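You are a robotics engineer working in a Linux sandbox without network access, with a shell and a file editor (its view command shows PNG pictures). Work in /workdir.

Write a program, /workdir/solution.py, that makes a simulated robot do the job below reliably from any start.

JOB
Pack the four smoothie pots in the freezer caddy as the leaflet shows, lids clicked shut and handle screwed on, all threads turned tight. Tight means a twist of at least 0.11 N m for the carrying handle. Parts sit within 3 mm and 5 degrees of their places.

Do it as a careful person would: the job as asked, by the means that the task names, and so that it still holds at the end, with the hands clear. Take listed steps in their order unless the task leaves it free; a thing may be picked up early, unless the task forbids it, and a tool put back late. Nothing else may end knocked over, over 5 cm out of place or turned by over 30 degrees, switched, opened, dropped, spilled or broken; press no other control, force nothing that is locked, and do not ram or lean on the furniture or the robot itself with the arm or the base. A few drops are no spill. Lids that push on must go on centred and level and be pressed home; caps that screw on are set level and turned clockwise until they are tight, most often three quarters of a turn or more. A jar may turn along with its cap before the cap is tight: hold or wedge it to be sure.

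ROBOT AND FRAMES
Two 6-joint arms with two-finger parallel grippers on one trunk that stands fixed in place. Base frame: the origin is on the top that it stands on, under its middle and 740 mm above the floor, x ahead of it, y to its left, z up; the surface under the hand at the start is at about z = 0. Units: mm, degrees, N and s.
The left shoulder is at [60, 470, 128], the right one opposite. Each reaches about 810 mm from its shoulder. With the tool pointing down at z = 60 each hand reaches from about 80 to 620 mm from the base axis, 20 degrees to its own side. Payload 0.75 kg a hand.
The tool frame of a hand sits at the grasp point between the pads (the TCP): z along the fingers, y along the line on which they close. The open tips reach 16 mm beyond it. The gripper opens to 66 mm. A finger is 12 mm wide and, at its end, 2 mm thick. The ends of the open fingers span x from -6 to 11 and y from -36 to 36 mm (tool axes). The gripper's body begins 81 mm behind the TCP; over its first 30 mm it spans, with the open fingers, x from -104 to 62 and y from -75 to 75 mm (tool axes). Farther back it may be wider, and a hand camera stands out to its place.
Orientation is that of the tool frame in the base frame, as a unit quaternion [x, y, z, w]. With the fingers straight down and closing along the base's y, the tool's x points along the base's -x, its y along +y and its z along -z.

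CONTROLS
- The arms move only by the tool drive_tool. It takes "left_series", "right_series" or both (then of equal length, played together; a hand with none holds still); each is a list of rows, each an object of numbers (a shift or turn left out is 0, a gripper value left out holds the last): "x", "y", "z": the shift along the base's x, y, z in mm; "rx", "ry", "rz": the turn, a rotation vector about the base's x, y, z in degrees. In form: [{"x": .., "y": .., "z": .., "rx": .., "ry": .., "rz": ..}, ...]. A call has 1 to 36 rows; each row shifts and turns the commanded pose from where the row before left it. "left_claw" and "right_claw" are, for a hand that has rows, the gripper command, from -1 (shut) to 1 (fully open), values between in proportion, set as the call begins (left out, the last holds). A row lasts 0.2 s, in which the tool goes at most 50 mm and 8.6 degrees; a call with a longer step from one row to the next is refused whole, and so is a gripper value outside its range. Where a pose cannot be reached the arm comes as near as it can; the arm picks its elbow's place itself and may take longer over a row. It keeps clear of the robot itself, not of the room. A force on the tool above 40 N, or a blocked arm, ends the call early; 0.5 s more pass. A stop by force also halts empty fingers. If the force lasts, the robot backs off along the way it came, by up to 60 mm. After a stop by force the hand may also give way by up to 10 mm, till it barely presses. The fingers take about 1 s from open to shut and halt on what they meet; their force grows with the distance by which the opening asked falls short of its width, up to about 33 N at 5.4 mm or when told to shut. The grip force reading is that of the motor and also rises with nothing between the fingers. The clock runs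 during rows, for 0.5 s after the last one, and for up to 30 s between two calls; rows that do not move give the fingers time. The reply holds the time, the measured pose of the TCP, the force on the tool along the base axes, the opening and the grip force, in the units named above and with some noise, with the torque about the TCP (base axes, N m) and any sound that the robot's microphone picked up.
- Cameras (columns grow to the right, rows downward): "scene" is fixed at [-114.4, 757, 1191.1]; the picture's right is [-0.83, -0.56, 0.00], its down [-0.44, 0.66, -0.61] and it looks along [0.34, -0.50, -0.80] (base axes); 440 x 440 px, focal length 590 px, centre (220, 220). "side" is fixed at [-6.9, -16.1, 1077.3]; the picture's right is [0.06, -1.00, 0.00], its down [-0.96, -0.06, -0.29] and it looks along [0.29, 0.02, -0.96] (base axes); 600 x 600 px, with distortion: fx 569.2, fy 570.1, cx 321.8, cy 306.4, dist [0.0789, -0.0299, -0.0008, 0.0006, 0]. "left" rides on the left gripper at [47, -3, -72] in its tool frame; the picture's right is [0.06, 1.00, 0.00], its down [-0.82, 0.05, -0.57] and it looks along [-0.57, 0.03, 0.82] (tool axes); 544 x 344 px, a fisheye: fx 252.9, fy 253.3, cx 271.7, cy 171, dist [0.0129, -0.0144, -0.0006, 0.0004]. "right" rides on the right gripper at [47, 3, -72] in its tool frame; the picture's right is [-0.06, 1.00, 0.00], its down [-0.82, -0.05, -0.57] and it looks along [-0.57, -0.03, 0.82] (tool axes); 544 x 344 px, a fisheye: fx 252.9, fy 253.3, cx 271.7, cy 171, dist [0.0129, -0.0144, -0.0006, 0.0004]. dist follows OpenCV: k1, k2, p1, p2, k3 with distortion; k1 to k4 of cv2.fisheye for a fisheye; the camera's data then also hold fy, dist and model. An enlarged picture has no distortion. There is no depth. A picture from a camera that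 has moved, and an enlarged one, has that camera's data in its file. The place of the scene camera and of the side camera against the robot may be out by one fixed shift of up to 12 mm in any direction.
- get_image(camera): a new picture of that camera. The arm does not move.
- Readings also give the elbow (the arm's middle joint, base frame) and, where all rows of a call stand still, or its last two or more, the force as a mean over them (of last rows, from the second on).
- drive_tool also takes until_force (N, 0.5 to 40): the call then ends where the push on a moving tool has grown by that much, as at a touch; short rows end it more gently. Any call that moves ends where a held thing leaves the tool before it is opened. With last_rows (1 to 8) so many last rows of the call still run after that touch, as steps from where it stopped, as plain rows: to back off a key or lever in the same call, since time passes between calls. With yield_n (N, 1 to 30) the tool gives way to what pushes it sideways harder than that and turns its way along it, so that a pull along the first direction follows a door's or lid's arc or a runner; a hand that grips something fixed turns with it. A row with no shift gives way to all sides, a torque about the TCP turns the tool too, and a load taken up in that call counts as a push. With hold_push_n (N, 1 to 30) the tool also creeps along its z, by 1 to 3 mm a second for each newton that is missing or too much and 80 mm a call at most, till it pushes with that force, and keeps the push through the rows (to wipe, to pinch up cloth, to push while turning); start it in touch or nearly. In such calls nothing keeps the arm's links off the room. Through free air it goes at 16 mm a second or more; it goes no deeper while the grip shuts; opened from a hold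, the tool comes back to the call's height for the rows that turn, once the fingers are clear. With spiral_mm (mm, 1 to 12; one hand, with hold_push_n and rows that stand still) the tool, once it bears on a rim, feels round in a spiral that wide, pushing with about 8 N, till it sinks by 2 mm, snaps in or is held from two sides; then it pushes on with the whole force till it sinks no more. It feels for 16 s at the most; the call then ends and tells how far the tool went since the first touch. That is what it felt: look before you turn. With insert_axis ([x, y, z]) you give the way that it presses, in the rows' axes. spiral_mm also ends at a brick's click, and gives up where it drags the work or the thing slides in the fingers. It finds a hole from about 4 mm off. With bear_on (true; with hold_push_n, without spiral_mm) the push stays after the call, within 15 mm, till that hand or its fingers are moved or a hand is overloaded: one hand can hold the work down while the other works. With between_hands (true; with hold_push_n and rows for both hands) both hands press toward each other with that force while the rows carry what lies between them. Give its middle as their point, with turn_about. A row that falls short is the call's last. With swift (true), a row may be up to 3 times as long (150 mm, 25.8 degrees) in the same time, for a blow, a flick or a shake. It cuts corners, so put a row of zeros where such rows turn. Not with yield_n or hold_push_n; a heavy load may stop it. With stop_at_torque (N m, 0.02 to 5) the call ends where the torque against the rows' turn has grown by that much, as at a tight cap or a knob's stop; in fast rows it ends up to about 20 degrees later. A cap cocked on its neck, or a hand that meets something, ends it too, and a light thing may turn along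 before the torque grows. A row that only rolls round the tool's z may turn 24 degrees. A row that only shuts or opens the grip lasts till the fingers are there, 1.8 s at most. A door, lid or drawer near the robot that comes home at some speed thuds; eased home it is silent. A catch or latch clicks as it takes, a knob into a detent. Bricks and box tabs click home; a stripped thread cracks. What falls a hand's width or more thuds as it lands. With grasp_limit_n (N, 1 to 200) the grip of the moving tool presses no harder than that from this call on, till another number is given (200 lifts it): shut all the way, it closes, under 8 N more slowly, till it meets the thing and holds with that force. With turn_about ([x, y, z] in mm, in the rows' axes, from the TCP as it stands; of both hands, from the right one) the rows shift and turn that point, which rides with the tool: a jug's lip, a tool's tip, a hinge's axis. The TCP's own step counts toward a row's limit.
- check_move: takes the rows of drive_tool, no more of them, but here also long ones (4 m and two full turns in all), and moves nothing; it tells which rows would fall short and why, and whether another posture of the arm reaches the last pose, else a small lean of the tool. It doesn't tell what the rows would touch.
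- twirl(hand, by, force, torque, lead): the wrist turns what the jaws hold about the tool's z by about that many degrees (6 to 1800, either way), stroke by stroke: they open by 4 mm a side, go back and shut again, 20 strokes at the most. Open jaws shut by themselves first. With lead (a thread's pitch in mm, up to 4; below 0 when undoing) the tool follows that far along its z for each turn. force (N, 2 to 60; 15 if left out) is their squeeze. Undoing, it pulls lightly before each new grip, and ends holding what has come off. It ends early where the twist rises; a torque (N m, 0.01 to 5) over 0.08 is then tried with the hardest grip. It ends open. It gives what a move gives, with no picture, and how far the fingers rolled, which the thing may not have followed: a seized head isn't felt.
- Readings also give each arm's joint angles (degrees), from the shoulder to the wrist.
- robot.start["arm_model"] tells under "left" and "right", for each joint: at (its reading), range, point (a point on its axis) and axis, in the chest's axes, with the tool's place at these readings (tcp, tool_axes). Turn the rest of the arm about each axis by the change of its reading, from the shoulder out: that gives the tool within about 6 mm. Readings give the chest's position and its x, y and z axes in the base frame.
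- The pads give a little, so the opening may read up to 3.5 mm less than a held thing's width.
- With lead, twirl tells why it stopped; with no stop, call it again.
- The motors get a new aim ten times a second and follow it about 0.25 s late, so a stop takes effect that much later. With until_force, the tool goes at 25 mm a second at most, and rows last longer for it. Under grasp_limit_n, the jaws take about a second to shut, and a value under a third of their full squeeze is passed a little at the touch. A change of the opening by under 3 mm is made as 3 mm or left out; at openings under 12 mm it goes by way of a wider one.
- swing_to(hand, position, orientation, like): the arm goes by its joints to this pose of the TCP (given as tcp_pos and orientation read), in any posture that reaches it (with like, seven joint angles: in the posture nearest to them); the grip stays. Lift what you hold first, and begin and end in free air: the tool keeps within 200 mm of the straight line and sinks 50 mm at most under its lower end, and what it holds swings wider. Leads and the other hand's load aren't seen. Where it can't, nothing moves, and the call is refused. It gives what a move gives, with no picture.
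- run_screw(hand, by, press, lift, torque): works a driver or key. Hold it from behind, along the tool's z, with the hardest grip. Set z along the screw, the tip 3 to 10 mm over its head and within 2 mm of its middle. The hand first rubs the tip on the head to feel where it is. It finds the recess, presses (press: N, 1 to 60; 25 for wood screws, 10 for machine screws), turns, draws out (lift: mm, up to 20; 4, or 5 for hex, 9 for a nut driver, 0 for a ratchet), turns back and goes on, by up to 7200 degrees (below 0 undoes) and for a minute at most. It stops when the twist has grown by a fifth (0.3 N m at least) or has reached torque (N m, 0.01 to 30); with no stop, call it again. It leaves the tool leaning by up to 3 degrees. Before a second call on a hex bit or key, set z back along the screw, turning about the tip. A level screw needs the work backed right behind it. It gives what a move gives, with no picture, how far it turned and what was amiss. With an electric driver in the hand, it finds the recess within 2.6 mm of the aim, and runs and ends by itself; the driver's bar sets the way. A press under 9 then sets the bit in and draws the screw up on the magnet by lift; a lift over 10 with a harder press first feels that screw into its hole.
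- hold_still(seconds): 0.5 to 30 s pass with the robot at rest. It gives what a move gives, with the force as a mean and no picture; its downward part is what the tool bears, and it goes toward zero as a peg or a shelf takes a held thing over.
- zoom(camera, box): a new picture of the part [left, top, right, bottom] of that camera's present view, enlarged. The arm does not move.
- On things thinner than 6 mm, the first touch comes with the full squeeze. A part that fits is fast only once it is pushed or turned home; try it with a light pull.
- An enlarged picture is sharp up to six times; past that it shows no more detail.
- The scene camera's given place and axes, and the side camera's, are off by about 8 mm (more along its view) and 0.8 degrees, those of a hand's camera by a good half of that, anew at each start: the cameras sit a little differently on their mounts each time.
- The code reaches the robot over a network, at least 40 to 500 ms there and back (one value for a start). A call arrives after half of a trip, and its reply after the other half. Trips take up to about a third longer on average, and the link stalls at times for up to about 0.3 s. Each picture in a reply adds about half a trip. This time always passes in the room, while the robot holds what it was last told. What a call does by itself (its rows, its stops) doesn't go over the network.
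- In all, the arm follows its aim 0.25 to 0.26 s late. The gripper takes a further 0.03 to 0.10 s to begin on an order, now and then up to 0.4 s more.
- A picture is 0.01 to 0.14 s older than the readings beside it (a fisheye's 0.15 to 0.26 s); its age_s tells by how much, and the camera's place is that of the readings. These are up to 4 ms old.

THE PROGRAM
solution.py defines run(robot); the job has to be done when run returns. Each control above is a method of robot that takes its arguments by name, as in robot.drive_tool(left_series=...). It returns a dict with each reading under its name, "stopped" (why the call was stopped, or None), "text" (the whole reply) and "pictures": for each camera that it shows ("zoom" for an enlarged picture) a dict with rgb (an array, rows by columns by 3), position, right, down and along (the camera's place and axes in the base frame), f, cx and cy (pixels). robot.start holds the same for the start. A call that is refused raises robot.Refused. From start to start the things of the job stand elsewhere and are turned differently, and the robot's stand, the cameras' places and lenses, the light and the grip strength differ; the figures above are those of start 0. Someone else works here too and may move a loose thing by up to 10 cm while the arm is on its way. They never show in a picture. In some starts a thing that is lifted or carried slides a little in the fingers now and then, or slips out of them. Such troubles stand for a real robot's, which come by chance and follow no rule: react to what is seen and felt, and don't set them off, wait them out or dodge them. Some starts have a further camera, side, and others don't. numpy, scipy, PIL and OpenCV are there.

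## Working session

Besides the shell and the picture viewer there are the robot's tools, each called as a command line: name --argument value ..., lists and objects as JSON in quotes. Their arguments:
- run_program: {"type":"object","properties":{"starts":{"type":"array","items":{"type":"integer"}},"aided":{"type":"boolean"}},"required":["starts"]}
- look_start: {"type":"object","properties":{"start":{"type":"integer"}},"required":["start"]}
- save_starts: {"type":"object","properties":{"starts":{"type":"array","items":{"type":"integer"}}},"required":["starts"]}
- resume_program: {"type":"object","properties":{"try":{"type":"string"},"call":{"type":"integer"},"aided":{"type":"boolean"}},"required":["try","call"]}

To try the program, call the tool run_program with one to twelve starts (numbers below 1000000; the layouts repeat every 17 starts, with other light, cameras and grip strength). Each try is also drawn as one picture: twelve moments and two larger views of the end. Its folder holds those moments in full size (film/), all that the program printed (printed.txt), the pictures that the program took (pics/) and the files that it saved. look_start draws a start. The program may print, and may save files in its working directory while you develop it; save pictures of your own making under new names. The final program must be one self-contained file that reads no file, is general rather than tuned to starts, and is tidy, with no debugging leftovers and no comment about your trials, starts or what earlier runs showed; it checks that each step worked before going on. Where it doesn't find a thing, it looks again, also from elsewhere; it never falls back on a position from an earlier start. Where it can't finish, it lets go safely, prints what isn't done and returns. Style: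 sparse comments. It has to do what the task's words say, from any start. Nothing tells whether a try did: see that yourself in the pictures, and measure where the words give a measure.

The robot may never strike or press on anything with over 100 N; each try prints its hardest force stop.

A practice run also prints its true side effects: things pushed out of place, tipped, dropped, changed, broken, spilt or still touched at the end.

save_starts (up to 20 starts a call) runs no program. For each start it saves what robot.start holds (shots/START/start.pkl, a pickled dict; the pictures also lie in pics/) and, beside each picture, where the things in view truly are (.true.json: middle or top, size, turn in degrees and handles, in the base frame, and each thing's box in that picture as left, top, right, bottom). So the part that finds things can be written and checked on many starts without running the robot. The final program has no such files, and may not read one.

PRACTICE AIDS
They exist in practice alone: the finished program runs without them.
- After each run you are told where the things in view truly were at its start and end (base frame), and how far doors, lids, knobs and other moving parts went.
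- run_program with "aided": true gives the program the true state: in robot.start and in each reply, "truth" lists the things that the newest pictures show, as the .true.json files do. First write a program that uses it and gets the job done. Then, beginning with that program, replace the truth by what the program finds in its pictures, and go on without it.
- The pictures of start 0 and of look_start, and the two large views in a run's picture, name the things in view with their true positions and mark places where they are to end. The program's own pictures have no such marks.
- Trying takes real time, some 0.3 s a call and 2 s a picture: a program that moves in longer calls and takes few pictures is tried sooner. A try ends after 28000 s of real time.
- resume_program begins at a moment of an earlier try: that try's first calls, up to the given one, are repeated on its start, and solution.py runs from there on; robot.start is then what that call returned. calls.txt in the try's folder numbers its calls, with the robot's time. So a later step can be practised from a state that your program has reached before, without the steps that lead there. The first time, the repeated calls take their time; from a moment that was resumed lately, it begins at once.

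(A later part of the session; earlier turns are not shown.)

```bash
cd /workdir && cat src/e_fit.py src/f_room.py
```

```text
# ---------------------------------------------------------------- measuring things

POT_INSIDE = 24.0
POT_RIMS = ((POT.radius, POT.half), (POT_INSIDE, POT.half), (POT_INSIDE, 2.5 - POT.half))
HANDLE_RIMS = ((17.5, 47.5), (9.6, -34))


def outside(uv, hulls):
    shown = np.ones(len(uv), bool)
    for hull in hulls:
        shown &= [cv2.pointPolygonTest(hull.astype(np.float32), tuple(map(float, p)), True) < -2 for p in uv]
    return shown


def outline(kind, pose, view):
    """Points of the part, in its own frame, that show as edges; their pixels and normals."""
    camera = inverse(view.pose) @ pose
    hulls, found = [], []
    for piece in kind.pieces:
        uv = view.pixels(carry(camera, piece))
        order = cv2.convexHull(uv.astype(np.float32), returnPoints=False)[:, 0]
        hulls.append((piece[order], uv[order]))
    for points, uv in hulls:
        sides = np.roll(uv, -1, 0) - uv
        ends = np.r_[0, np.cumsum(norm(sides) + 1e-9)]
        marks = (np.arange(64) + 0.5) / 64 * ends[-1]
        i = np.searchsorted(ends, marks) - 1
        share = ((marks - ends[i]) / np.diff(ends)[i])[:, None]
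        points = points[i] * (1 - share) + np.roll(points, -1, 0)[i] * share
        at = view.pixels(carry(camera, points))
        normals = unit(np.c_[sides[i, 1], -sides[i, 0]])
        normals *= np.sign(((at - uv.mean(0)) * normals).sum(1))[:, None]
        shown = outside(at, [other for _, other in hulls if other is not uv])
        found.append((points[shown], at[shown], normals[shown]))
    # A pot's rims show through it; from above, the glossy handle's stand out more than its outline.
    from_above = angle_between(view.pose[:3, 3] - pose[:3, 3], pose[:3, 2]) < 30
    for radius, z in POT_RIMS if kind is POT else HANDLE_RIMS if kind is HANDLE and from_above else ():
        points, away = circle(radius, z, 32), circle(1, 0, 32) @ pose[:3, :3].T
        at, normals = outward(view, carry(pose, points), np.cross(pose[:3, 2], away), away)
        shown = outside(at, [uv for piece, (_, uv) in zip(kind.pieces, hulls) if piece[:, 2].min() > z - 1e-6 and kind is HANDLE])
        found.append((points[shown], at[shown], normals[shown]))
    return [np.concatenate(part) for part in zip(*found)]


def edge_image(kind, view):
    """The picture as this kind's edges show best in it."""
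    weights = {POT: (0.5, 0.5, 2), HANDLE: (0.7, 0.7, 1.5), LID: (1, 1, 1.2), BANANA: (1, 1, 1.2)}.get(kind, (1, 1, 0.5))
    if weights not in view.weighted:
        view.weighted[weights] = cv2.GaussianBlur(view.tones * np.float32(weights), (0, 0), 0.9)
    return view.weighted[weights]


def scale_at(view, point):
    """Pixels to a millimetre."""
    return view.data["f"] / norm(point - view.pose[:3, 3])


def slide(kind, view, pose, reach):
    """Shifts the part across the line of sight, by up to reach mm, to where its outline suits best."""
    _, uv, normals = outline(kind, pose, view)
    scale, sight = scale_at(view, pose[:3, 3]), unit(pose[:3, 3] - view.pose[:3, 3])
    steps, change = slopes(edge_image(kind, view), view.free, uv, normals, 1.6 * reach * scale, max(0.9, 0.2 * scale))
    change = ndimage.gaussian_filter1d(change / (change + (0.008 if kind is POT else 0.02)), 0.8 * scale, axis=1)
    across = swing(view.pose[:3, 2], sight) @ view.pose[:3, :2]
    shifts = ground((0, 0), reach, 0.5, 0)[..., :2].reshape(-1, 2)
    in_picture = view.project(pose[:3, 3] + across.T) - view.project(pose[:3, 3])
    cells = np.clip(((shifts @ in_picture @ normals.T - steps[0]) * 2).round().astype(int), 0, len(steps) - 1)
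    suits = change[np.arange(len(uv)), cells].mean(1) - 0.02 * (norm(shifts) / reach) ** 2
    return moved(pose, across @ shifts[suits.argmax()]), suits.max()


def fit(kind, views, pose, spread=(10, 10, 10, 20, 20, 20), axes=np.eye(3), reaches=(1.6, 1.2, 0.8, 0.5), first=None):
    """The part's pose as the views show it, and the share of its outline that agrees.

    spread tells how far the pose may be from the first, in mm and degrees along and about the axes.
    """
    images, first = [edge_image(kind, view) for view in views], pose if first is None else first
    for reach in reaches:
        matches, count = [], 0
        for view, image in zip(views, images):
            points, uv, normals = outline(kind, pose, view)
            scale = scale_at(view, pose[:3, 3])
            edge, good = find_edges(image, view.free, uv, normals, max(reach * scale, 2), 0.003 if kind is POT else 0.008,
                                    max(0.9, reach * scale / 8))
            count += (sample(view.free, uv[None]) > 0.99).sum()
            matches.append((view, points[good], edge[good], normals[good] / scale))
        if sum(len(m[1]) for m in matches) < 15:
            return first, 0.0

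        def misfit(v):
            trial = moved(pose, v[:3], v[3:])
            return np.concatenate([((view.project(carry(trial, points)) - edge) * normals).sum(1)
                                   for view, points, edge, normals in matches])

        v = np.zeros(6)
        jac = np.array([misfit(0.05 * e) - misfit(v) for e in np.eye(6)]).T / 0.05
        hold = np.kron(np.eye(2), axes.T) / np.array(spread)[:, None]
        start, drift = misfit(v), hold @ difference(pose, first)
        for soft in reach * np.array([1, 0.6, 0.4, 0.3, 0.25, 0.25]):
            weight = 1 / (1 + ((start + jac @ v) / soft) ** 2) / (0.3 + 0.25 * reach) ** 2
            v = -np.linalg.solve(jac.T * weight @ jac + hold.T @ hold, jac.T * weight @ start + hold.T @ drift)
        gaps, pose = misfit(v), moved(pose, v[:3], v[3:])
    return pose, float(np.exp(-0.5 * (gaps / kind.rough) ** 2).sum() / max(count, 30))


def rested(kind, rot, place, floor):
    """The pose of a part that is turned like this and touches a floor at this height."""
    return frame(rot, (*place[:2], floor - (kind.cloud @ rot[2]).min()))


def tilt_of(pose):
    return angle_between(pose[:3, 2], UP)


def seed_misfit(view, pose):
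    """The share of a strawberry's near side that is bare on the flank, or seeded on the cut end."""
    flank = np.concatenate([circle(radius, z, 24) for radius, z in ((13.4, -2), (12.4, 1), (10.9, 4), (9.1, 7))])
    cut = np.concatenate([circle(radius, -13.5, 24) for radius in (4, 8)])
    points = carry(pose, np.r_[flank, cut])
    normals = np.r_[unit(flank + 6 * UP), np.tile(-UP, (len(cut), 1))] @ pose[:3, :3].T
    facing = (normals * unit(view.pose[:3, 3] - points)).sum(1)
    scale, uv = scale_at(view, pose[:3, 3]), view.project(points[None])
    yellowness = cv2.GaussianBlur(-view.tones[..., 0] - view.tones[..., 1], (0, 0), 0.15 * scale)
    seeds = cv2.morphologyEx(yellowness, cv2.MORPH_TOPHAT, np.ones((int(2.2 * scale),) * 2, np.uint8)) > 0.45
    apart = sample(cv2.distanceTransform((~seeds).astype(np.uint8), cv2.DIST_L2, 3), uv)[0] / scale
    wrong = np.r_[apart[:len(flank)] > 3.8, apart[len(flank):] < 2.8]
    weight = np.maximum(facing - 0.15, 0) * sample(view.free, uv)[0]
    return wrong @ weight / (weight.sum() + 1)


def agreement(kind, views, pose):
    """The share of the outline that agrees when each view may be a little off, and the colour inside it."""
    shares = []
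    for view in views:
        own, share = fit(kind, [view], pose, (0.15, 0.15, 0.15, 0.3, 0.3, 0.3), reaches=(1, 0.5))
        if kind.colour:
            inner = np.concatenate([piece.mean(0) + 0.75 * (piece - piece.mean(0)) for piece in kind.pieces])
            uv = view.project(carry(own, inner[None]))
            tone = sample(view.tones, uv)[sample(view.free, uv) > 0.99]
            share *= len(tone) and min(1.0, 4 * float(likeness(kind, np.median(tone, 0))))
        shares.append(share * max(1 - 2 * seed_misfit(view, own), 0) if kind is STRAWBERRY else share)
    return float(np.mean(shares))


def seeded_end(kind, views, pose):
    """1 or -1 for the end of a slice that has the ring of seeds; 0 if neither end shows."""
    facing, end, view = max(((end * pose[:3, 2] @ unit(view.pose[:3, 3] - pose[:3, 3] - end * kind.half * pose[:3, 2]), end, view)
                             for view in views for end in (1, -1)), key=lambda item: item[0])
    if facing < 0.25:
        return 0
    rings = np.array([circle(radius, end * kind.half, 180) for radius in np.arange(5.5, 9, 0.25)])
    grey = sample(view.rgb[..., 1].astype(np.float32), view.project(carry(pose, rings))).min(0)
    specks = grey < 0.85 * ndimage.grey_closing(grey, 15, mode="wrap")
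    return end if specks.mean() > 0.1 else -end


def handle_guesses(view, place, base):
    grid = ground(place, 120, 2, base + 18)
    blue = likeness(HANDLE, sample(view.tones, view.project(grid))) * sample(view.free, view.project(grid)) > 0.4
    labels, count = ndimage.label(ndimage.binary_closing(blue, iterations=2))
    if not count:
        return []
    points = grid[labels == 1 + np.bincount(labels.ravel())[1:].argmax()]
    way = np.linalg.svd(points - points.mean(0), full_matrices=False)[2][0]
    along = (points - points.mean(0)) @ way
    middle = points.mean(0) + way * (along.min() + along.max()) / 2
    return [rested(HANDLE, yawed(bearing(way) + flip) @ turn([0, tilt, 0]), middle, base + floor)
            for flip in (0, 180) for tilt, floor in ((85, 0), (85, 8), (78, 0), (72, 0), (92, 0))]


def resting_guesses(kind, view, place, floors):
    """Poses of a part on a floor: upright, tilted and lying."""
    spins = range(0, 90, 15) if kind.square else (0,)
    tilts = (8, 15) if kind in (POT, LID) else (14, 25)
    upright = [rested(kind, yawed(spin), place, floor) for spin in spins for floor in floors]
    if kind is HANDLE:
        return upright, handle_guesses(view, place, floors[0])
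    tilted = [rested(kind, turn(yawed(way)[0] * tilt) @ yawed(spin), place, floors[0])
              for way in range(0, 360, 45) for tilt in tilts for spin in spins[::2]]
    lying = [rested(kind, yawed(way) @ turn([0, 127 if kind is STRAWBERRY else 90, 0]), place, floor)
             for way in range(0, 360 if kind is STRAWBERRY else 180, 15) for floor in floors if not kind.square]
    return upright, tilted, lying


def free_guesses(kind, place):
    """Poses of a part with its middle at this place, more and more tilted."""
    bands = ((0, 20), (40, 60), (80, 100, 125)[:3 if kind in (STRAWBERRY, HANDLE) else 1])
    return [[frame(turn(yawed(way)[0] * tilt) @ yawed(spin), place) for tilt in tilts for way in range(0, 360, 24 if tilt else 360)
             for spin in range(0, 90, 22 if kind.square else 90)] for tilts in bands[:2 if kind.square else 3]]


def locate(kind, views, place, floors):
    """The pose of a loose part near this place, however it lies, and how well that agrees.

    With no floors given, the part may rest on anything.
    """
    groups = resting_guesses(kind, views[0], place, floors) if floors else free_guesses(kind, place)
    results = [(0.0, groups[0][0])]
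    for guesses in groups:
        for pose, _ in sorted((slide(kind, views[0], guess, 8) for guess in guesses), key=lambda r: -r[1])[:4]:
            pose = fit(kind, views[:1], pose, (4, 4, 3, 8, 8, 10), reaches=(4, 3, 2) if kind is HANDLE else (1.6, 1.2))[0]
            if len(views) > 1:
                pose = fit(kind, views, pose, reaches=(2.5, 1.6))[0]
            pose = fit(kind, views, pose)[0]
            afloat = abs(carry(pose, kind.cloud)[:, 2].min() - floors).min() if floors else 0
            results.append((agreement(kind, views, pose) - 0.04 * max(afloat - 4, 0), pose))
        if max(r[0] for r in results) > 0.8 and kind is not STRAWBERRY:
            break
    share, pose = max(results, key=lambda r: r[0])
    return pose, share


# ---------------------------------------------------------------- room to move

LEAFLET_HALF, LEAFLET_TOP, LEAFLET_SLOPE = 208.0, 275.0, 0.44
BOARD = 8.0
MIDDLE, SPAN, CELL = np.array([280.0, 0.0]), 630.0, 2.5
STAND = [(0, 0, 50, 130), (-30, 0, 45, 900)] + [(60, y, *size) for y in (-470, 470) for size in ((112, 6), (73, 175))]


def spot_leaflet(views):
    """The middle of the leaflet's lower edge, from where pale paper meets the wooden top."""
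    rim = np.r_[block([0], np.linspace(-200, 200, 30), [0]),
                [(LEAFLET_SLOPE * z, y, z) for y in (-LEAFLET_HALF, LEAFLET_HALF) for z in range(10, 110, 12)]]
    inward = np.r_[np.tile([3, 0, 7], (30, 1)), np.tile([0, 7, 0], (9, 1)), np.tile([0, -7, 0], (9, 1))]
    places = block(np.arange(380, 600, 4), np.arange(-130, 131, 6), [0])
    total, weight = 0, 0
    for view in views:
        tone, free = view.tones, view.free
        pale = np.clip(1.5 - (tone[..., 0] - tone[..., 1]) / 0.15, 0, 1) * (view.rgb.max(2) > 90)
        inner, outer = (view.project(places[:, None] + rim + way * inward) for way in (1, -1))
        seen = sample(free, inner) * sample(free, outer) / norm(places[:, None] + rim - view.pose[:3, 3]) ** 2
        total = total + seen * (sample(pale.astype(np.float32), inner) - sample(pale.astype(np.float32), outer))
        weight = weight + seen
    score = (total / (weight + 4e-6)).mean(1)
    return places[score.argmax()], score.max()


def bare_top(views):
    """A map of where the wooden top shows, free of the tray and the board."""
    grid = ground(MIDDLE, SPAN, CELL, 0)
    warmth = np.zeros(grid.shape[:2], np.float32)
    for view in views:
        uv = view.project(grid)
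        tone = cv2.blur(sample(view.tones, uv), (2, 2))
        near = (norm(grid[..., :2] - view.pose[:2, 3]) < 1.2 * view.pose[2, 3]) & (sample(view.free, uv) > 0.99)
        warmth = np.maximum(warmth, near * np.minimum(tone[..., 0], -tone[..., 1]))
    return ndimage.binary_opening(warmth > 0.55 * np.median(warmth[warmth > 0.08]), iterations=2)


@lru_cache
def hand_points(width):
    """Points over the fingers, the gripper's body and the wrist, in the tool frame."""
    points = []
    for side in (-1, 1):
        rings = finger_points(width, side).reshape(4, 2, 2, 3)
        rings = np.concatenate([rings, rings.mean(1, keepdims=True)], 1).reshape(4, 6, 3)
        points += [(a + t * (b - a)) for a, b in zip(rings, rings[1:]) for t in np.arange(6) / 6]
    body = block(np.linspace(-104, 62, 9), np.linspace(-75, 75, 8), [-81, -125])
    return np.concatenate(points + [body, block([-45, 45], [-45, 45], [-180, -235])])


class Thing:
    """A part: where it is, how it sits in a hand, and which well it has gone to."""

    def __init__(self, kind, place):
        self.kind, self.well = kind, None
        self.held = self.gripped = self.grip = self.origin = None
        self.share, self.tried, self.missed = 0.0, [], []
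        self.assume(place)

    def assume(self, place):
        """Takes the thing to be at about this place; on the top, if no height is given."""
        self.pose = frame(pos=(*place, 20 if self.kind is HANDLE else 6 + self.kind.half)[:3])
        self.measured = False

    @property
    def at(self):
        return self.pose[:3, 3]

    @property
    def cloud(self):
        return carry(self.pose, self.kind.cloud)

    def columns(self):
        """Upright columns (x, y, radius, top) that hold the thing."""
        axis, half, radius = self.pose[:3, 2], self.kind.half, self.kind.radius * (1.3 if self.kind.square else 1)
        if self.kind is HANDLE and not self.measured:
            return [(*self.at[:2], 30, 110), (*self.at[:2], 100, 45)]
        ends = [self.at + axis * half * t for t in ((1,) if axis[2] > 0.999 else (-1, -0.5, 0, 0.5, 1))]
        return [(*end[:2], radius, end[2] + radius * norm(axis[:2])) for end in ends]


class Room:
    """What stands where."""

    def __init__(self):
        self.caddy, self.things, self.bare = None, [], None
        self.leaflet, self.leaflet_half = np.array([435.0, 0, 0]), LEAFLET_HALF + 70

    def set_caddy(self, pose):
        pose = frame(yawed(bearing(pose[:3, 0])), pose[:3, 3] * [1, 1, 0])
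        for thing in self.things:
            if thing.well:
                thing.pose = pose @ inverse(self.caddy) @ thing.pose
        self.caddy = pose

    def on_caddy(self, points, margin=0):
        return abs(carry(inverse(self.caddy), points)[..., :2]).max(-1) < 95 + margin

    def in_well(self, well):
        return [thing for thing in self.things if thing.well == well]

    def gap(self, points, but=()):
        """How far these points stay from all things; below 0 where they are in one."""
        columns = np.array(STAND + [c for thing in self.things if thing not in but for c in thing.columns()])
        beside = norm(points[:, None, :2] - columns[:, :2]) - columns[:, 2]
        gaps = [np.maximum(beside, points[:, 2:] - columns[:, 3]).min()]
        local = points - self.leaflet
        front = (LEAFLET_SLOPE * local[:, 2] - local[:, 0]) / np.hypot(1, LEAFLET_SLOPE) - 4
        gaps.append(np.max([front, abs(local[:, 1]) - self.leaflet_half - 8, local[:, 2] - LEAFLET_TOP - 15], 0).min())
        if self.caddy is not None:
            local = carry(inverse(self.caddy), points)
            gaps.append(np.maximum(abs(local[:, :2]).max(1) - 95, local[:, 2] - DECK).min())
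            gaps.append(np.maximum(norm(local[:, :2]) - 6, local[:, 2] - STUD).min())
        return min(gaps)

    def floor(self, points):
        """The height of the top, or of the tray or board, under these points."""
        cells = np.clip(((points[:, :2] - MIDDLE + SPAN) / CELL).round().astype(int), 0, len(self.bare) - 1)
        return np.where(self.bare[cells[:, 0], cells[:, 1]], 0.0, BOARD)

    def off_limits(self, points):
        """Where no loose part is looked for."""
        x, y = points[..., 0], points[..., 1]
        out = (x < -90) | (x > 700) | (abs(y) > 640) | (np.hypot(x, y) < 55) | (np.hypot(x - 60, abs(y) - 470) < 100)
        return out | (x > self.leaflet[0] - 8) & (abs(y - self.leaflet[1]) < self.leaflet_half + 5)

    def clearings(self, but):
        """Places on the bare top with room round them for setting a part down."""
        places = block(np.arange(70, 561, 35), np.arange(-490, 491, 35), [0])
        return [place for place in places[~self.off_limits(places)]
                if not self.floor(place + np.r_[circle(40, 0, 16), circle(20, 0, 8)]).any()
                and self.gap(place[None], [but]) > 55]
```

```bash
cd /workdir && cat src/g_setup.py src/h_find.py src/i_hands.py
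```

```text
# ---------------------------------------------------------------- getting ready

class Setup:
    """Moves the arms clear of things and calibrates them on the caddy."""

    def __init__(self, robot):
        self.robot, self.room = robot, Room()
        self.arms = [Arm(robot, side) for side in ("left", "right")]
        self.active = None

    def nearest(self, point):
        return min(self.arms, key=lambda arm: norm(point[:2] - arm.shoulder[:2]))

    def leaned(self, arm, pose, pivot, most=24):
        """The pose, leaned outward about the pivot as far as the arm's reach demands."""
        axis = np.cross(unit((pivot - arm.shoulder) * [1, 1, 0]), UP)
        for lean in range(0, most + 1, 2):
            trial = frame(turn(axis * lean), pivot) @ frame(pos=-pivot) @ pose
            if arm.solve(trial) is not None:
                return trial
        return None

    def raised(self, arm, pose, height, inward=0):
        """The pose at this height or above, leaned and drawn in or out till it can be reached."""
        out = unit((pose[:3, 3] - arm.shoulder) * [1, 1, 0])
        pivot = [0, 0, TIP] if arm.load is None else carry(arm.load.held, [0, 0, -arm.load.kind.half])
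        for shift in (0, -15, 15, -30, 30, -50, 50, -80, 80):
            trial = moved(pose, UP * max(height - pose[2, 3], 0) + (shift - inward) * out)
            trial = self.leaned(arm, trial, carry(trial, pivot), 14)
            if trial is not None:
                return trial
        raise Trouble("a pose is out of the %s arm's reach" % arm.side)

    def rise(self, arm, by, speed=15.0, claw=None):
        arm.go(self.raised(arm, arm.pose, arm.pose[2, 3] + by), speed, claw)

    def way(self, arm, goal, claw):
        """Poses that lead up as far as is needed, across, and down to the goal; None if there is no free way."""
        load, now = arm.load, arm.pose
        cloud = hand_points(round(max(arm.width, claw or 0)))
        if load is not None:
            cloud = np.r_[cloud, carry(load.held, load.kind.cloud[::4])]
        lowest = 30 if load is not None or norm((goal - now)[:2, 3]) < 70 else 85
        for margin, inward, height in product((11, 3), (0, 50, 120), np.arange(min(now[2, 3], goal[2, 3]), 340, 15)):
            stops = [self.raised(arm, pose, height) if pose[2, 3] < height - 8 else pose for pose in (now, goal)]
            if inward:
                stops[1:1] = [self.raised(arm, pose, height, inward) for pose in stops]
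            joints = [arm.q if pose is now else arm.solve(pose) for pose in stops]
            clouds = (carry(arm.true_pose(q), cloud) for leg in zip(joints, joints[1:]) for q in arm.route(*leg, 20))
            if all(self.room.gap(points, [load]) > margin and points[:, 2].min() > lowest for points in clouds):
                return [pose for pose in stops if pose is not now and pose is not goal]
        return None

    def travel(self, arm, goal, claw=None):
        if self.active not in (None, arm):
            self.park(self.active)
        self.active = arm
        stops = None if arm.solve(goal) is None else self.way(arm, goal, claw)
        if stops is None:
            raise Trouble("there is no free way for the %s arm" % arm.side)
        for pose in stops + [goal]:
            rise = pose[2, 3] - arm.pose[2, 3]
            across = norm((pose - arm.pose)[:2, 3]) > 0.5 * abs(rise)
            arm.go(pose, 35 if across else 25 if rise > 0 else 18, claw if across or pose is goal else None, 2 * (pose is goal))

    def park(self, arm):
        self.active = None
        self.travel(arm, arm.posed([250, arm.sign * 370, 230]))
        self.active = None

    def face(self, arm, point, distance, slant=0.0, yaw=0.0, most=48):
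        """Brings the camera to where the point shows well, as near to this yaw and, within most, this slant as may be."""
        tries = [(abs(more) + 0.3 * abs(aside) + 0.2 * back, slant + more, yaw + aside, distance + back)
                 for more in range(-32, 49, 8) if abs(more) <= most
                 for aside in (0, -30, 30, -60, 60, -110, 110, -150, 150) for back in (0, 40, 80)]
        for _, slant, yaw, distance in sorted(tries):
            pose = arm.posed(point, yaw, slant - 18)
            ray = pose[:3, :3] @ turn([0, -18, 0]) @ UP
            pose[:3, 3] = point - ray * distance - pose[:3, :3] @ arm.mount[:3, 3]
            points = carry(pose, hand_points(OPEN))
            if points[:, 2].min() > 45 and self.room.gap(points) > 18 and arm.solve(pose) is not None:
                self.travel(arm, pose, OPEN)
                return True
        return False

    def find_caddy(self):
        for arm in self.arms:
            for x, y in ((230, 150), (150, 190), (320, 170)):
                self.travel(arm, arm.posed([x, arm.sign * y, 230], 0, 15), OPEN)
                pose, score = spot_caddy(arm.look(), (300, 0), 280)
                log("caddy spotted", round(score, 2), pose[:3, 3])  #dev
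                if score > 0.25:
                    return self.room.set_caddy(pose)
        raise Trouble("the caddy was not found")

    def calibrate(self):
        for arm in self.arms:
            self.park(arm)
        self.find_caddy()
        sightings = []
        for arm in self.arms:
            centre, views, tints = self.room.caddy[:3, 3] + UP * DECK, [], []
            for yaw, slant, distance in ((0, 32, 250), (45, 22, 230), (-45, 22, 230),
                                         (0, 12, 210), (25, 42, 290), (-25, 42, 290)):
                if self.face(arm, centre, distance, slant, yaw):
                    views.append(arm.look(box=[140, 0, 404, 264]))
            arm.find_fingertips(views)
            for view in map(arm.placed, views):
                pose, count, _ = fit_caddy(view, spot_caddy(view, centre, 170)[0])
                if count > 80:
                    sightings.append((arm, view.q, inverse(view.pose) @ pose))
                    tints.append(chroma(sample(view.rgb, view.project(carry(pose, circle(18, DECK, 16)[None])))[0]))
            if len(tints) < 3:
                raise Trouble("the %s hand's camera does not show the caddy well" % arm.side)
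            arm.cast = np.median(np.concatenate(tints), 0) - DECK_TINT
        caddy, worst = calibrate(sightings)
        log("calibrated", worst, caddy[:3, 3])  #dev
        if np.sort(worst)[-2] > 8:
            raise Trouble("the caddy moved while it was measured")
        self.room.set_caddy(caddy)

    def see_caddy(self, view, reaches=(10, 6, 4, 3)):
        """Brings the caddy's pose up to date from a view; gives its pose in that view, or None."""
        hidden = [thing.cloud for thing in self.room.things if thing.kind is not POT and (thing.well or thing.held is not None)]
        caddy, count, possible = fit_caddy(view, self.room.caddy, reaches, 0.3, hidden)
        log("  caddy", count, possible, difference(caddy, self.room.caddy))  #dev
        if count < max(45, 0.35 * possible):
            return None
        self.room.set_caddy(caddy)
        return caddy

    def caddy_in(self, view):
        caddy = self.see_caddy(view)
        if caddy is None:
            raise Trouble("the caddy is not where it was")
        return caddy

    def check_caddy(self, arm):
        for lost in (False, True):
            if lost:
                self.find_caddy()
            self.face(arm, self.room.caddy[:3, 3] + UP * DECK, 260, 25)
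            if self.see_caddy(arm.look(box=[140, 0, 404, 264]), (25, 14, 8, 4, 3)) is not None:
                return
        raise Trouble("the caddy was not found")


class Finder(Setup):
    """Finds the loose parts and measures how they lie."""

    def wide_views(self, arm, points):
        return [arm.look() for point in points if self.face(arm, point, 290)]

    def survey(self):
        stations = ((190, 0), (190, -50), (190, -100), (340, -95), (340, -65),
                    (480, -55), (480, -30), (340, -35), (340, -5), (480, -5))
        return [view for arm in self.arms[::-1] for view in self.wide_views(
            arm, [arm.shoulder * [1, 1, 0] + yawed(arm.sign * way) @ [reach, 0, 0] for reach, way in stations])]

    def taken(self, points, kind, but=None):
        """Where no new part of this kind can be."""
        out = self.room.off_limits(points) | self.room.on_caddy(points, 7)
        for other in self.room.things:
            if other is not but and (other.kind is kind or kind is POT):
                out |= norm(points[..., :2] - other.at[:2]) < other.kind.radius + 20
        return out

    def take_stock(self):
        room, views = self.room, self.survey()
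        room.leaflet, room.leaflet_half, room.bare = spot_leaflet(views)[0], LEAFLET_HALF, bare_top(views)
        found = spot([HANDLE, LID, *BLOCKS.values(), *FRUIT.values()], views, MIDDLE, SPAN, 3.0, lambda at: self.taken(at, None))
        room.things = [Thing(kind, place) for kind, places in found.items() for place, _ in places[:4 if kind is LID else 1]]
        places = spot([POT], views, MIDDLE, SPAN, 2.0, lambda at: self.taken(at, POT))[POT]
        room.things += [Thing(POT, place) for place, _ in places[:4]]
        log("stock", [(t.kind.name, t.at[:2].round()) for t in room.things], [round(s, 2) for _, s in places])  #dev
        spare = [place for place, _ in places[4:]]
        for thing in room.things[:1] + room.things[-4:]:
            while not self.inspect(thing, brief=True):
                if thing.kind is not POT or not spare:
                    self.search(thing)
                    break
                thing.assume(spare.pop(0))

    def look_at(self, arm, thing, margin=16.0):
        bounds = thing.kind.cloud[::4] + margin * unit(thing.kind.cloud[::4])
        if not thing.measured:
            bounds = circle(thing.kind.radius + margin + (85 if thing.kind is HANDLE else 12), 0, 12)
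        return arm.look(carry(thing.pose, bounds))

    def inspect(self, thing, brief=False):
        """Measures a loose part from two sides; tells whether it is there."""
        views, kind, arm = [], thing.kind, self.nearest(thing.at)
        aloft = self.room.on_caddy(thing.at)
        if aloft and thing.at[2] < WELL_FLOOR + kind.half - 5:
            return False
        # From straight above, a well's ring looks like a pot's rim.
        steeper = 13 * (aloft and kind is not POT)
        for distance, slant, yaw in ((200, 22 - steeper, -35), (150, 36 - steeper, 35))[:2 - brief]:
            if not self.face(arm, thing.at, distance + 70 * (kind is HANDLE), slant, yaw):
                continue
            views.append(self.look_at(arm, thing, 40 if kind is HANDLE else 18))
            pose, share = locate(kind, views, thing.at, () if aloft else (0, BOARD))
            log("  inspect", kind.name, round(share, 2), pose[:3, 3], "tilt", round(tilt_of(pose), 1), view=(kind, pose, views[-1]))  #dev
            if share < (0.3 if kind is HANDLE else 0.35 if steeper else 0.5):
                return False
            thing.pose, thing.measured = pose, True
        if views and tilt_of(thing.pose) < (9 if kind in (MANGO, STRAWBERRY) else 4):
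            level = frame(swing(thing.pose[:3, 2], UP) @ thing.pose[:3, :3], thing.at)
            if kind is HANDLE and not aloft:
                level[2, 3] = self.room.floor(thing.at[None])[0] + kind.half
            thing.pose = fit(kind, views, level, (5, 5, 0.1 if kind is HANDLE else 5, 0.01, 0.01, 10))[0]
        if views and kind in (BANANA, KIWI) and tilt_of(thing.pose) > 60:
            self.find_top(arm, thing, views)
        return bool(views)

    def find_top(self, arm, thing, views):
        """Turns a lying slice's frame so that its z points out of the seeded end."""
        for yaw in (0, -80, 80):
            if seeded_end(thing.kind, views, thing.pose):
                break
            if self.face(arm, thing.at, 160, 45, yaw):
                views.append(self.look_at(arm, thing))
        if seeded_end(thing.kind, views, thing.pose) < 0:
            thing.pose = thing.pose @ frame(turn([180, 0, 0]))

    def on_top(self, thing, last, far):
        """Likely places of a lost part on the top: round where it last was, or anywhere."""
        kind, arm = thing.kind, self.nearest(last)
        out = unit((last - arm.shoulder) * [1, 1, 0])
        views = self.survey() if far else self.wide_views(arm, [last + yawed(way) @ out * 70 for way in (60, 180, 300)])
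        centre, half = (MIDDLE, SPAN) if far else (last, 200)
        return spot([kind], views, centre, half, 2.0, lambda at: self.taken(at, kind, thing))[kind][:3]

    def on_deck(self, thing):
        """Likely places of a part that has fallen onto the caddy."""
        room = self.room
        centre, arm = room.caddy[:3, 3] + UP * 50, self.nearest(room.caddy[:3, 3])
        if thing.kind is POT:
            return [(carry(room.caddy, [*at, WELL_FLOOR + POT.half]), 1) for well, at in WELLS.items() if not room.in_well(well)]
        views = [arm.look(box=[140, 0, 404, 264]) for slant, yaw in ((8, 0), (28, 50), (28, -50)) if self.face(arm, centre, 240, slant, yaw)]
        known = [other.cloud for other in room.things if other.kind is thing.kind and other.well]
        return [found for found in spot_fallen(thing.kind, views, room.caddy, known) if found[1] > 0.3] if views else []

    def search(self, thing):
        """Looks for a part where it may have fallen or been put, then over the whole top."""
        last = thing.at * [1, 1, 0]
        looks = [partial(self.on_top, thing, last, False), partial(self.on_top, thing, last, True)]
        looks.insert(0 if self.room.on_caddy(last, 15) else 1, partial(self.on_deck, thing))
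        for look in looks:
            places = look()
            log("search", thing.kind.name, look.func.__name__, [(p.round(), round(s, 2)) for p, s in places])  #dev
            for place, _ in places:
                thing.assume(place)
                if self.inspect(thing):
                    return
        thing.assume(last[:2])
        raise Trouble("the %s was not found" % thing.kind.name)


# ---------------------------------------------------------------- handling parts

PINCH = np.array([0.0, 0.0, 13.0])
LOAD_BOX = [112, 0, 432, 320]
FILLINGS = [*BLOCKS.values(), *FRUIT.values()]


class Grip:
    """Fingers that pinch a part across its axis and lean from it by so many degrees."""

    def __init__(self, arm, kind, lean, spare=15):
        self.arm, self.lean = arm, lean
        self.width, height, pinch = 2 * kind.radius, kind.half - kind.bite, PINCH
        if kind is HANDLE and lean:
            self.width, height = SHAFT, -12.0
        elif kind is HANDLE:
            pinch = carry(inverse(arm.flange), PINCH) * [1, 0, 1]
        self.opening = min(OPEN, self.width + spare)
        rot = turn([0, -lean, 0]) @ DOWN
        self.held = inverse(frame(rot, UP * height - rot @ pinch))


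def spins(arm, kind, pose):
    """The poses that a part might as well have as this one."""
    if kind.square:
        return [pose @ frame(yawed(spin)) for spin in range(0, 360, 90)]
    tilt = tilt_of(pose)
    rot = yawed(bearing(pose[:3, 2]) if tilt > 1 else arm.azimuth(pose[:3, 3])) @ turn([0, tilt, 0])
    return [frame(rot @ yawed(spin), pose[:3, 3]) for spin in range(0, 360, 15 if tilt > 1 else 20)]


def least(options):
    return min(options, key=lambda option: option[0], default=(np.inf, None))


class Hands(Finder):
    """Plans grips, and picks up, carries and sets down single parts."""

    def strain(self, grip, pose, but, resting=0.0):
        """How awkward or tight it is to hold a part at this pose; infinite where it can't be done."""
        arm, tool = grip.arm, pose @ inverse(grip.held)
        if tool[2, 2] > -0.4 or norm(carry(tool, WRIST) + UP * 12 - arm.shoulder) > 598:
            return np.inf
        points = hand_points(round(grip.opening))
        body, points = points[:, 2] < -60, carry(tool, points)
        above = points[:, 2] - np.maximum(self.room.floor(points), resting)
        fingers, rest = self.room.gap(points[~body], but), min(self.room.gap(points[body], but), above[body].min())
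        q = arm.solve(tool) if fingers > -3 and rest > 2 and above.min() > -5.5 else None
        if q is None:
            return np.inf
        tight = max(14 - min(fingers, rest), 0) / 4 + 3 * max(2 - fingers, 0) + max(1.5 - above.min(), 0)
        return (tight + max(25 - arm.shoulder_gap(tool), 0) / 3 + max(65 - q[2], 0) ** 2 / 400 + max(q[2] - 150, 0) / 15
                + max(35 - q[4], 0) / 15 + abs(q[3]) / 100 + abs(q[5]) / 250)

    def best(self, grip, poses, but):
        return least((self.strain(grip, pose, but), pose) for pose in poses)

    def pick_strain(self, grip, thing, pose):
        """The best way round to grip a part at this pose; ways that have missed it count against."""
        def missed(spun):
            return sum(np.trace((spun @ inverse(grip.held))[:3, :3] @ rot.T) > 2.7 for rot in thing.missed)

        resting = carry(pose, thing.kind.cloud)[:, 2].min() - 1
        return least((self.strain(grip, spun, [thing], resting) + 2 * missed(spun), spun)
                     for spun in spins(grip.arm, thing.kind, pose))

    def finishes(self, thing, target, well):
        """The grips with which a part can be brought to the target, as (strain, grip, its pose there)."""
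        kind, options = thing.kind, []
        for arm in self.arms:
            for lean in (0,) if kind is HANDLE else range(-24, 49, 8):
                grip, poses = Grip(arm, kind, lean), spins(arm, kind, self.room.caddy @ target)
                if kind is HANDLE:
                    strain = norm(self.room.caddy[:2, 3] - arm.shoulder[:2]) / 20 - 25
                    options += [(strain, grip, poses[0])] * int(strain < 4)
                    continue
                strain, pose = self.best(grip, poses, [thing] + self.room.in_well(well))
                strain += abs(lean) / 12 + thing.tried.count((arm.side, lean))
                options += [(strain, grip, pose)] * int(strain < np.inf)
        return sorted(options, key=lambda option: option[0])

    def plan_relay(self, thing, finishes):
        """The best way to stand a part on the bare top so that one of these grips can take it from there."""
        kind, starts = thing.kind, []
        leans = [lean for lean in range(-88, 89, 8) if kind is not HANDLE or not 0 < abs(lean) < 44]
        spare = 5 if self.room.on_caddy(thing.at) else 15
        for grip in (Grip(arm, kind, lean, spare) for arm in self.arms for lean in leans):
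            strain, pose = self.pick_strain(grip, thing, thing.pose)
            starts += [(strain + abs(grip.lean) / 20, grip, pose)] * int(strain < np.inf)
        starts.sort(key=lambda option: option[0])
        best, places = (np.inf,), self.room.clearings(thing)
        for last, final, _ in finishes[:1] + [f for f in finishes if f[1].arm is not finishes[0][1].arm][:1]:
            for first, grip, pose in starts[:6] + sorted(starts[6:], key=lambda option: abs(option[1].lean))[:3]:
                def remoteness(place):
                    return sum(abs(norm(place[:2] - g.arm.shoulder[:2]) - 400) for g in (grip, final)) + 0.2 * norm(place - thing.at)

                for place in sorted(places, key=remoteness)[:24:2]:
                    if first + last > best[0] - 1.5:
                        break
                    strain = first + last + self.pick_strain(final, thing, rested(kind, np.eye(3), place, 0))[0]
                    for tip in sorted({0, kind.rights // 2, kind.rights}):
                        if strain + tip / 7 < best[0] and abs(grip.lean) - tip < 62:
                            tipped = turn([0, np.sign(grip.lean) * tip, 0])
                            poses = [rested(kind, yawed(grip.arm.azimuth(place) + way) @ tipped, place, 0) for way in range(0, 360, 30)]
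                            more, down = self.best(grip, poses, [thing])
                            best = least([best, (strain + tip / 7 + more, grip, pose, down)])
        return best

    def fetch(self, thing, target, well=None):
        """Gets a part into a hand that can bring it to the target; gives the arm and the target, turned to suit."""
        for relays in range(4):
            if not self.inspect(thing):
                self.search(thing)
            finishes = self.finishes(thing, target, well)
            if not finishes:
                raise Trouble("no hand can reach the place for the %s" % thing.kind.name)
            direct = (np.inf,)
            for last, grip, end in finishes:
                if last < direct[0]:
                    first, pose = self.pick_strain(grip, thing, thing.pose)
                    direct = least([direct, (first + last, grip, pose, end)])
            # A filling has to fall dead level, so a tilted one is stood up first.
            penalty = -50 if thing.kind in FILLINGS and tilt_of(thing.pose) > 1 and relays < 3 else 5 + 10 * relays
            relay = self.plan_relay(thing, finishes) if direct[0] > finishes[0][0] + penalty else (np.inf,)
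            log("plan", thing.kind.name, "direct", direct[0], len(direct) > 1 and direct[1] and (direct[1].arm.side, direct[1].lean), "relay", relay[0], len(relay) > 1 and relay[1] and (relay[1].arm.side, relay[1].lean, relay[3][:3, 3], tilt_of(relay[3])))  #dev
            if direct[0] < relay[0] + penalty:
                _, grip, pose, end = direct
                self.pick(grip, thing, pose)
                thing.tried.append((grip.arm.side, grip.lean))
                return grip.arm, inverse(self.room.caddy) @ end
            if relay[0] == np.inf:
                break
            _, grip, pose, down = relay
            self.pick(grip, thing, pose)
            self.set_down(grip.arm, down)
            thing.pose = rested(thing.kind, swing(down[:3, 2], UP) @ down[:3, :3], down[:3, 3], 0)
        raise Trouble("the %s can't be gripped where it lies" % thing.kind.name)

    def pick(self, grip, thing, pose):
        arm, kind, thing.pose = grip.arm, thing.kind, pose
        tool = pose @ inverse(grip.held)
        thing.missed.append(tool[:3, :3])
        clear = min(thing.cloud[:, 2].max() - carry(tool, PINCH)[2], 26) + 8
        self.travel(arm, self.raised(arm, tool, tool[2, 3] + clear + 18), grip.opening)
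        view = self.look_at(arm, thing, 12)
        pose, share = fit(kind, [view], slide(kind, view, pose, 4)[0], (2, 2, 1, 0.3, 0.3, 2), first=pose)
        log("  above", round(share, 2), difference(pose, thing.pose), view=(kind, pose, view))  #dev
        if share < (0.25 if kind is HANDLE else 0.4):
            raise Trouble("the %s is no longer where it was" % kind.name)
        thing.pose = thing.origin = pose
        tool = pose @ inverse(grip.held)
        arm.settle(self.raised(arm, tool, tool[2, 3] + clear), 1.5, 3, 4)
        arm.go(moved(tool, UP * 2), 8)
        miss = arm.settle(tool, 0.9, 1.0, 6, 0.3 if kind in FILLINGS else 0.7)
        if abs(miss[2]) > 4 or norm(miss[:2]) > 3:
            raise Trouble("the fingers do not get round the %s" % kind.name)
        arm.jaws(0, grasp_limit_n=kind.force)
        log("  gripped", miss, "w", arm.width, arm.q)  #dev
        if abs(arm.width + 2 - grip.width) > 5:
            raise Trouble("the %s is not between the fingers" % kind.name)
        thing.missed.pop()
        view = arm.look(box=LOAD_BOX)
        held, side = inverse(view.tool) @ pose, np.eye(3)[1]
        held = frame(swing(held[:3, 1], side) @ held[:3, :3], held[:3, 3] * (1 - side))
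        pose, thing.share = self.fit_load(arm, kind, view, view.tool @ held)
        log("  reference", round(thing.share, 2), difference(inverse(view.tool) @ pose, held), view=(kind, pose, view))  #dev
        arm.load, thing.grip = thing, grip
        thing.held = thing.gripped = frame(held[:3, :3], (inverse(view.tool) @ pose)[:3, 3])
        self.rise(arm, 30)

    def fit_load(self, arm, kind, view, pose, across=1.0):
        """Fits a held part across the line of sight, and its swing about the pads if it is one that swings."""
        axes = view.tool[:3, :3] @ swing(UP, (inverse(view.tool) @ pose)[:3, 3] - arm.mount[:3, 3])
        turns = (0.1, 0.1, 0.1) if kind in FILLINGS else (1, 3, 1)
        return fit(kind, [view], pose, (across, 0.3, 0.15, *turns), axes)

    def in_hand(self, arm, view):
        """Measures how the load sits in the fingers, and whether it has slid in them."""
        thing, tool = arm.load, view.tool
        kind, first = thing.kind, tool @ thing.gripped
        pose, share = self.fit_load(arm, kind, view, first)
        if share < 0.6 * thing.share or norm((pose - first)[:3, 3]) > 0.8:
            pinch, best = carry(tool, PINCH), share + 0.08
            slid = [moved(frame(turn(tool[:3, 1] * pivot), pinch) @ frame(pos=-pinch) @ first, -UP * down)
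                    for pivot in ((0,) if kind in FILLINGS else (-12, -6, 0, 6, 12)) for down in (0, 1.5, 3, 4.5, 6, 8, 10)]
            for guess in sorted(slid, key=lambda guess: -slide(kind, view, guess, 1)[1])[:4]:
                other, better = self.fit_load(arm, kind, view, guess)
                if better > best:
                    pose, share, best, thing.gripped = other, better, better, inverse(tool) @ other
                    log("  SLID", difference(pose, first))  #dev
        log("  in hand", round(share, 2), "w", arm.width, difference(inverse(tool) @ pose, thing.gripped), view=(kind, pose, view))  #dev
        if share < max(0.15, 0.4 * thing.share) or abs(arm.width + 2 - thing.grip.width) > 5:
            raise Trouble("the %s does not sit right in the fingers" % kind.name)
        thing.pose, thing.held = pose, inverse(tool) @ pose

    def let_go(self, arm, width):
        """Opens the fingers to this width and draws the hand up."""
        thing, arm.load = arm.load, None
        thing.pose, thing.held = arm.pose @ thing.held, None
        arm.jaws(min(width, OPEN))
        self.rise(arm, 14, 6)
        self.rise(arm, 25)

    def set_down(self, arm, pose):
        thing = arm.load
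        tool = pose @ inverse(thing.held)
        self.travel(arm, self.raised(arm, tool, tool[2, 3] + 25))
        try:
            self.in_hand(arm, arm.look(box=LOAD_BOX))
        except Trouble:
            pose = moved(pose, UP * 2)
        tool = pose @ inverse(thing.held)
        arm.go(moved(tool, UP * 4), 8)
        arm.settle(tool, 2.5, 1.0, 5)
        log("  set down", difference(tool, arm.pose), arm.q)  #dev
        self.let_go(arm, 2 * thing.kind.radius + (20 if thing.kind is HANDLE else 12))
```

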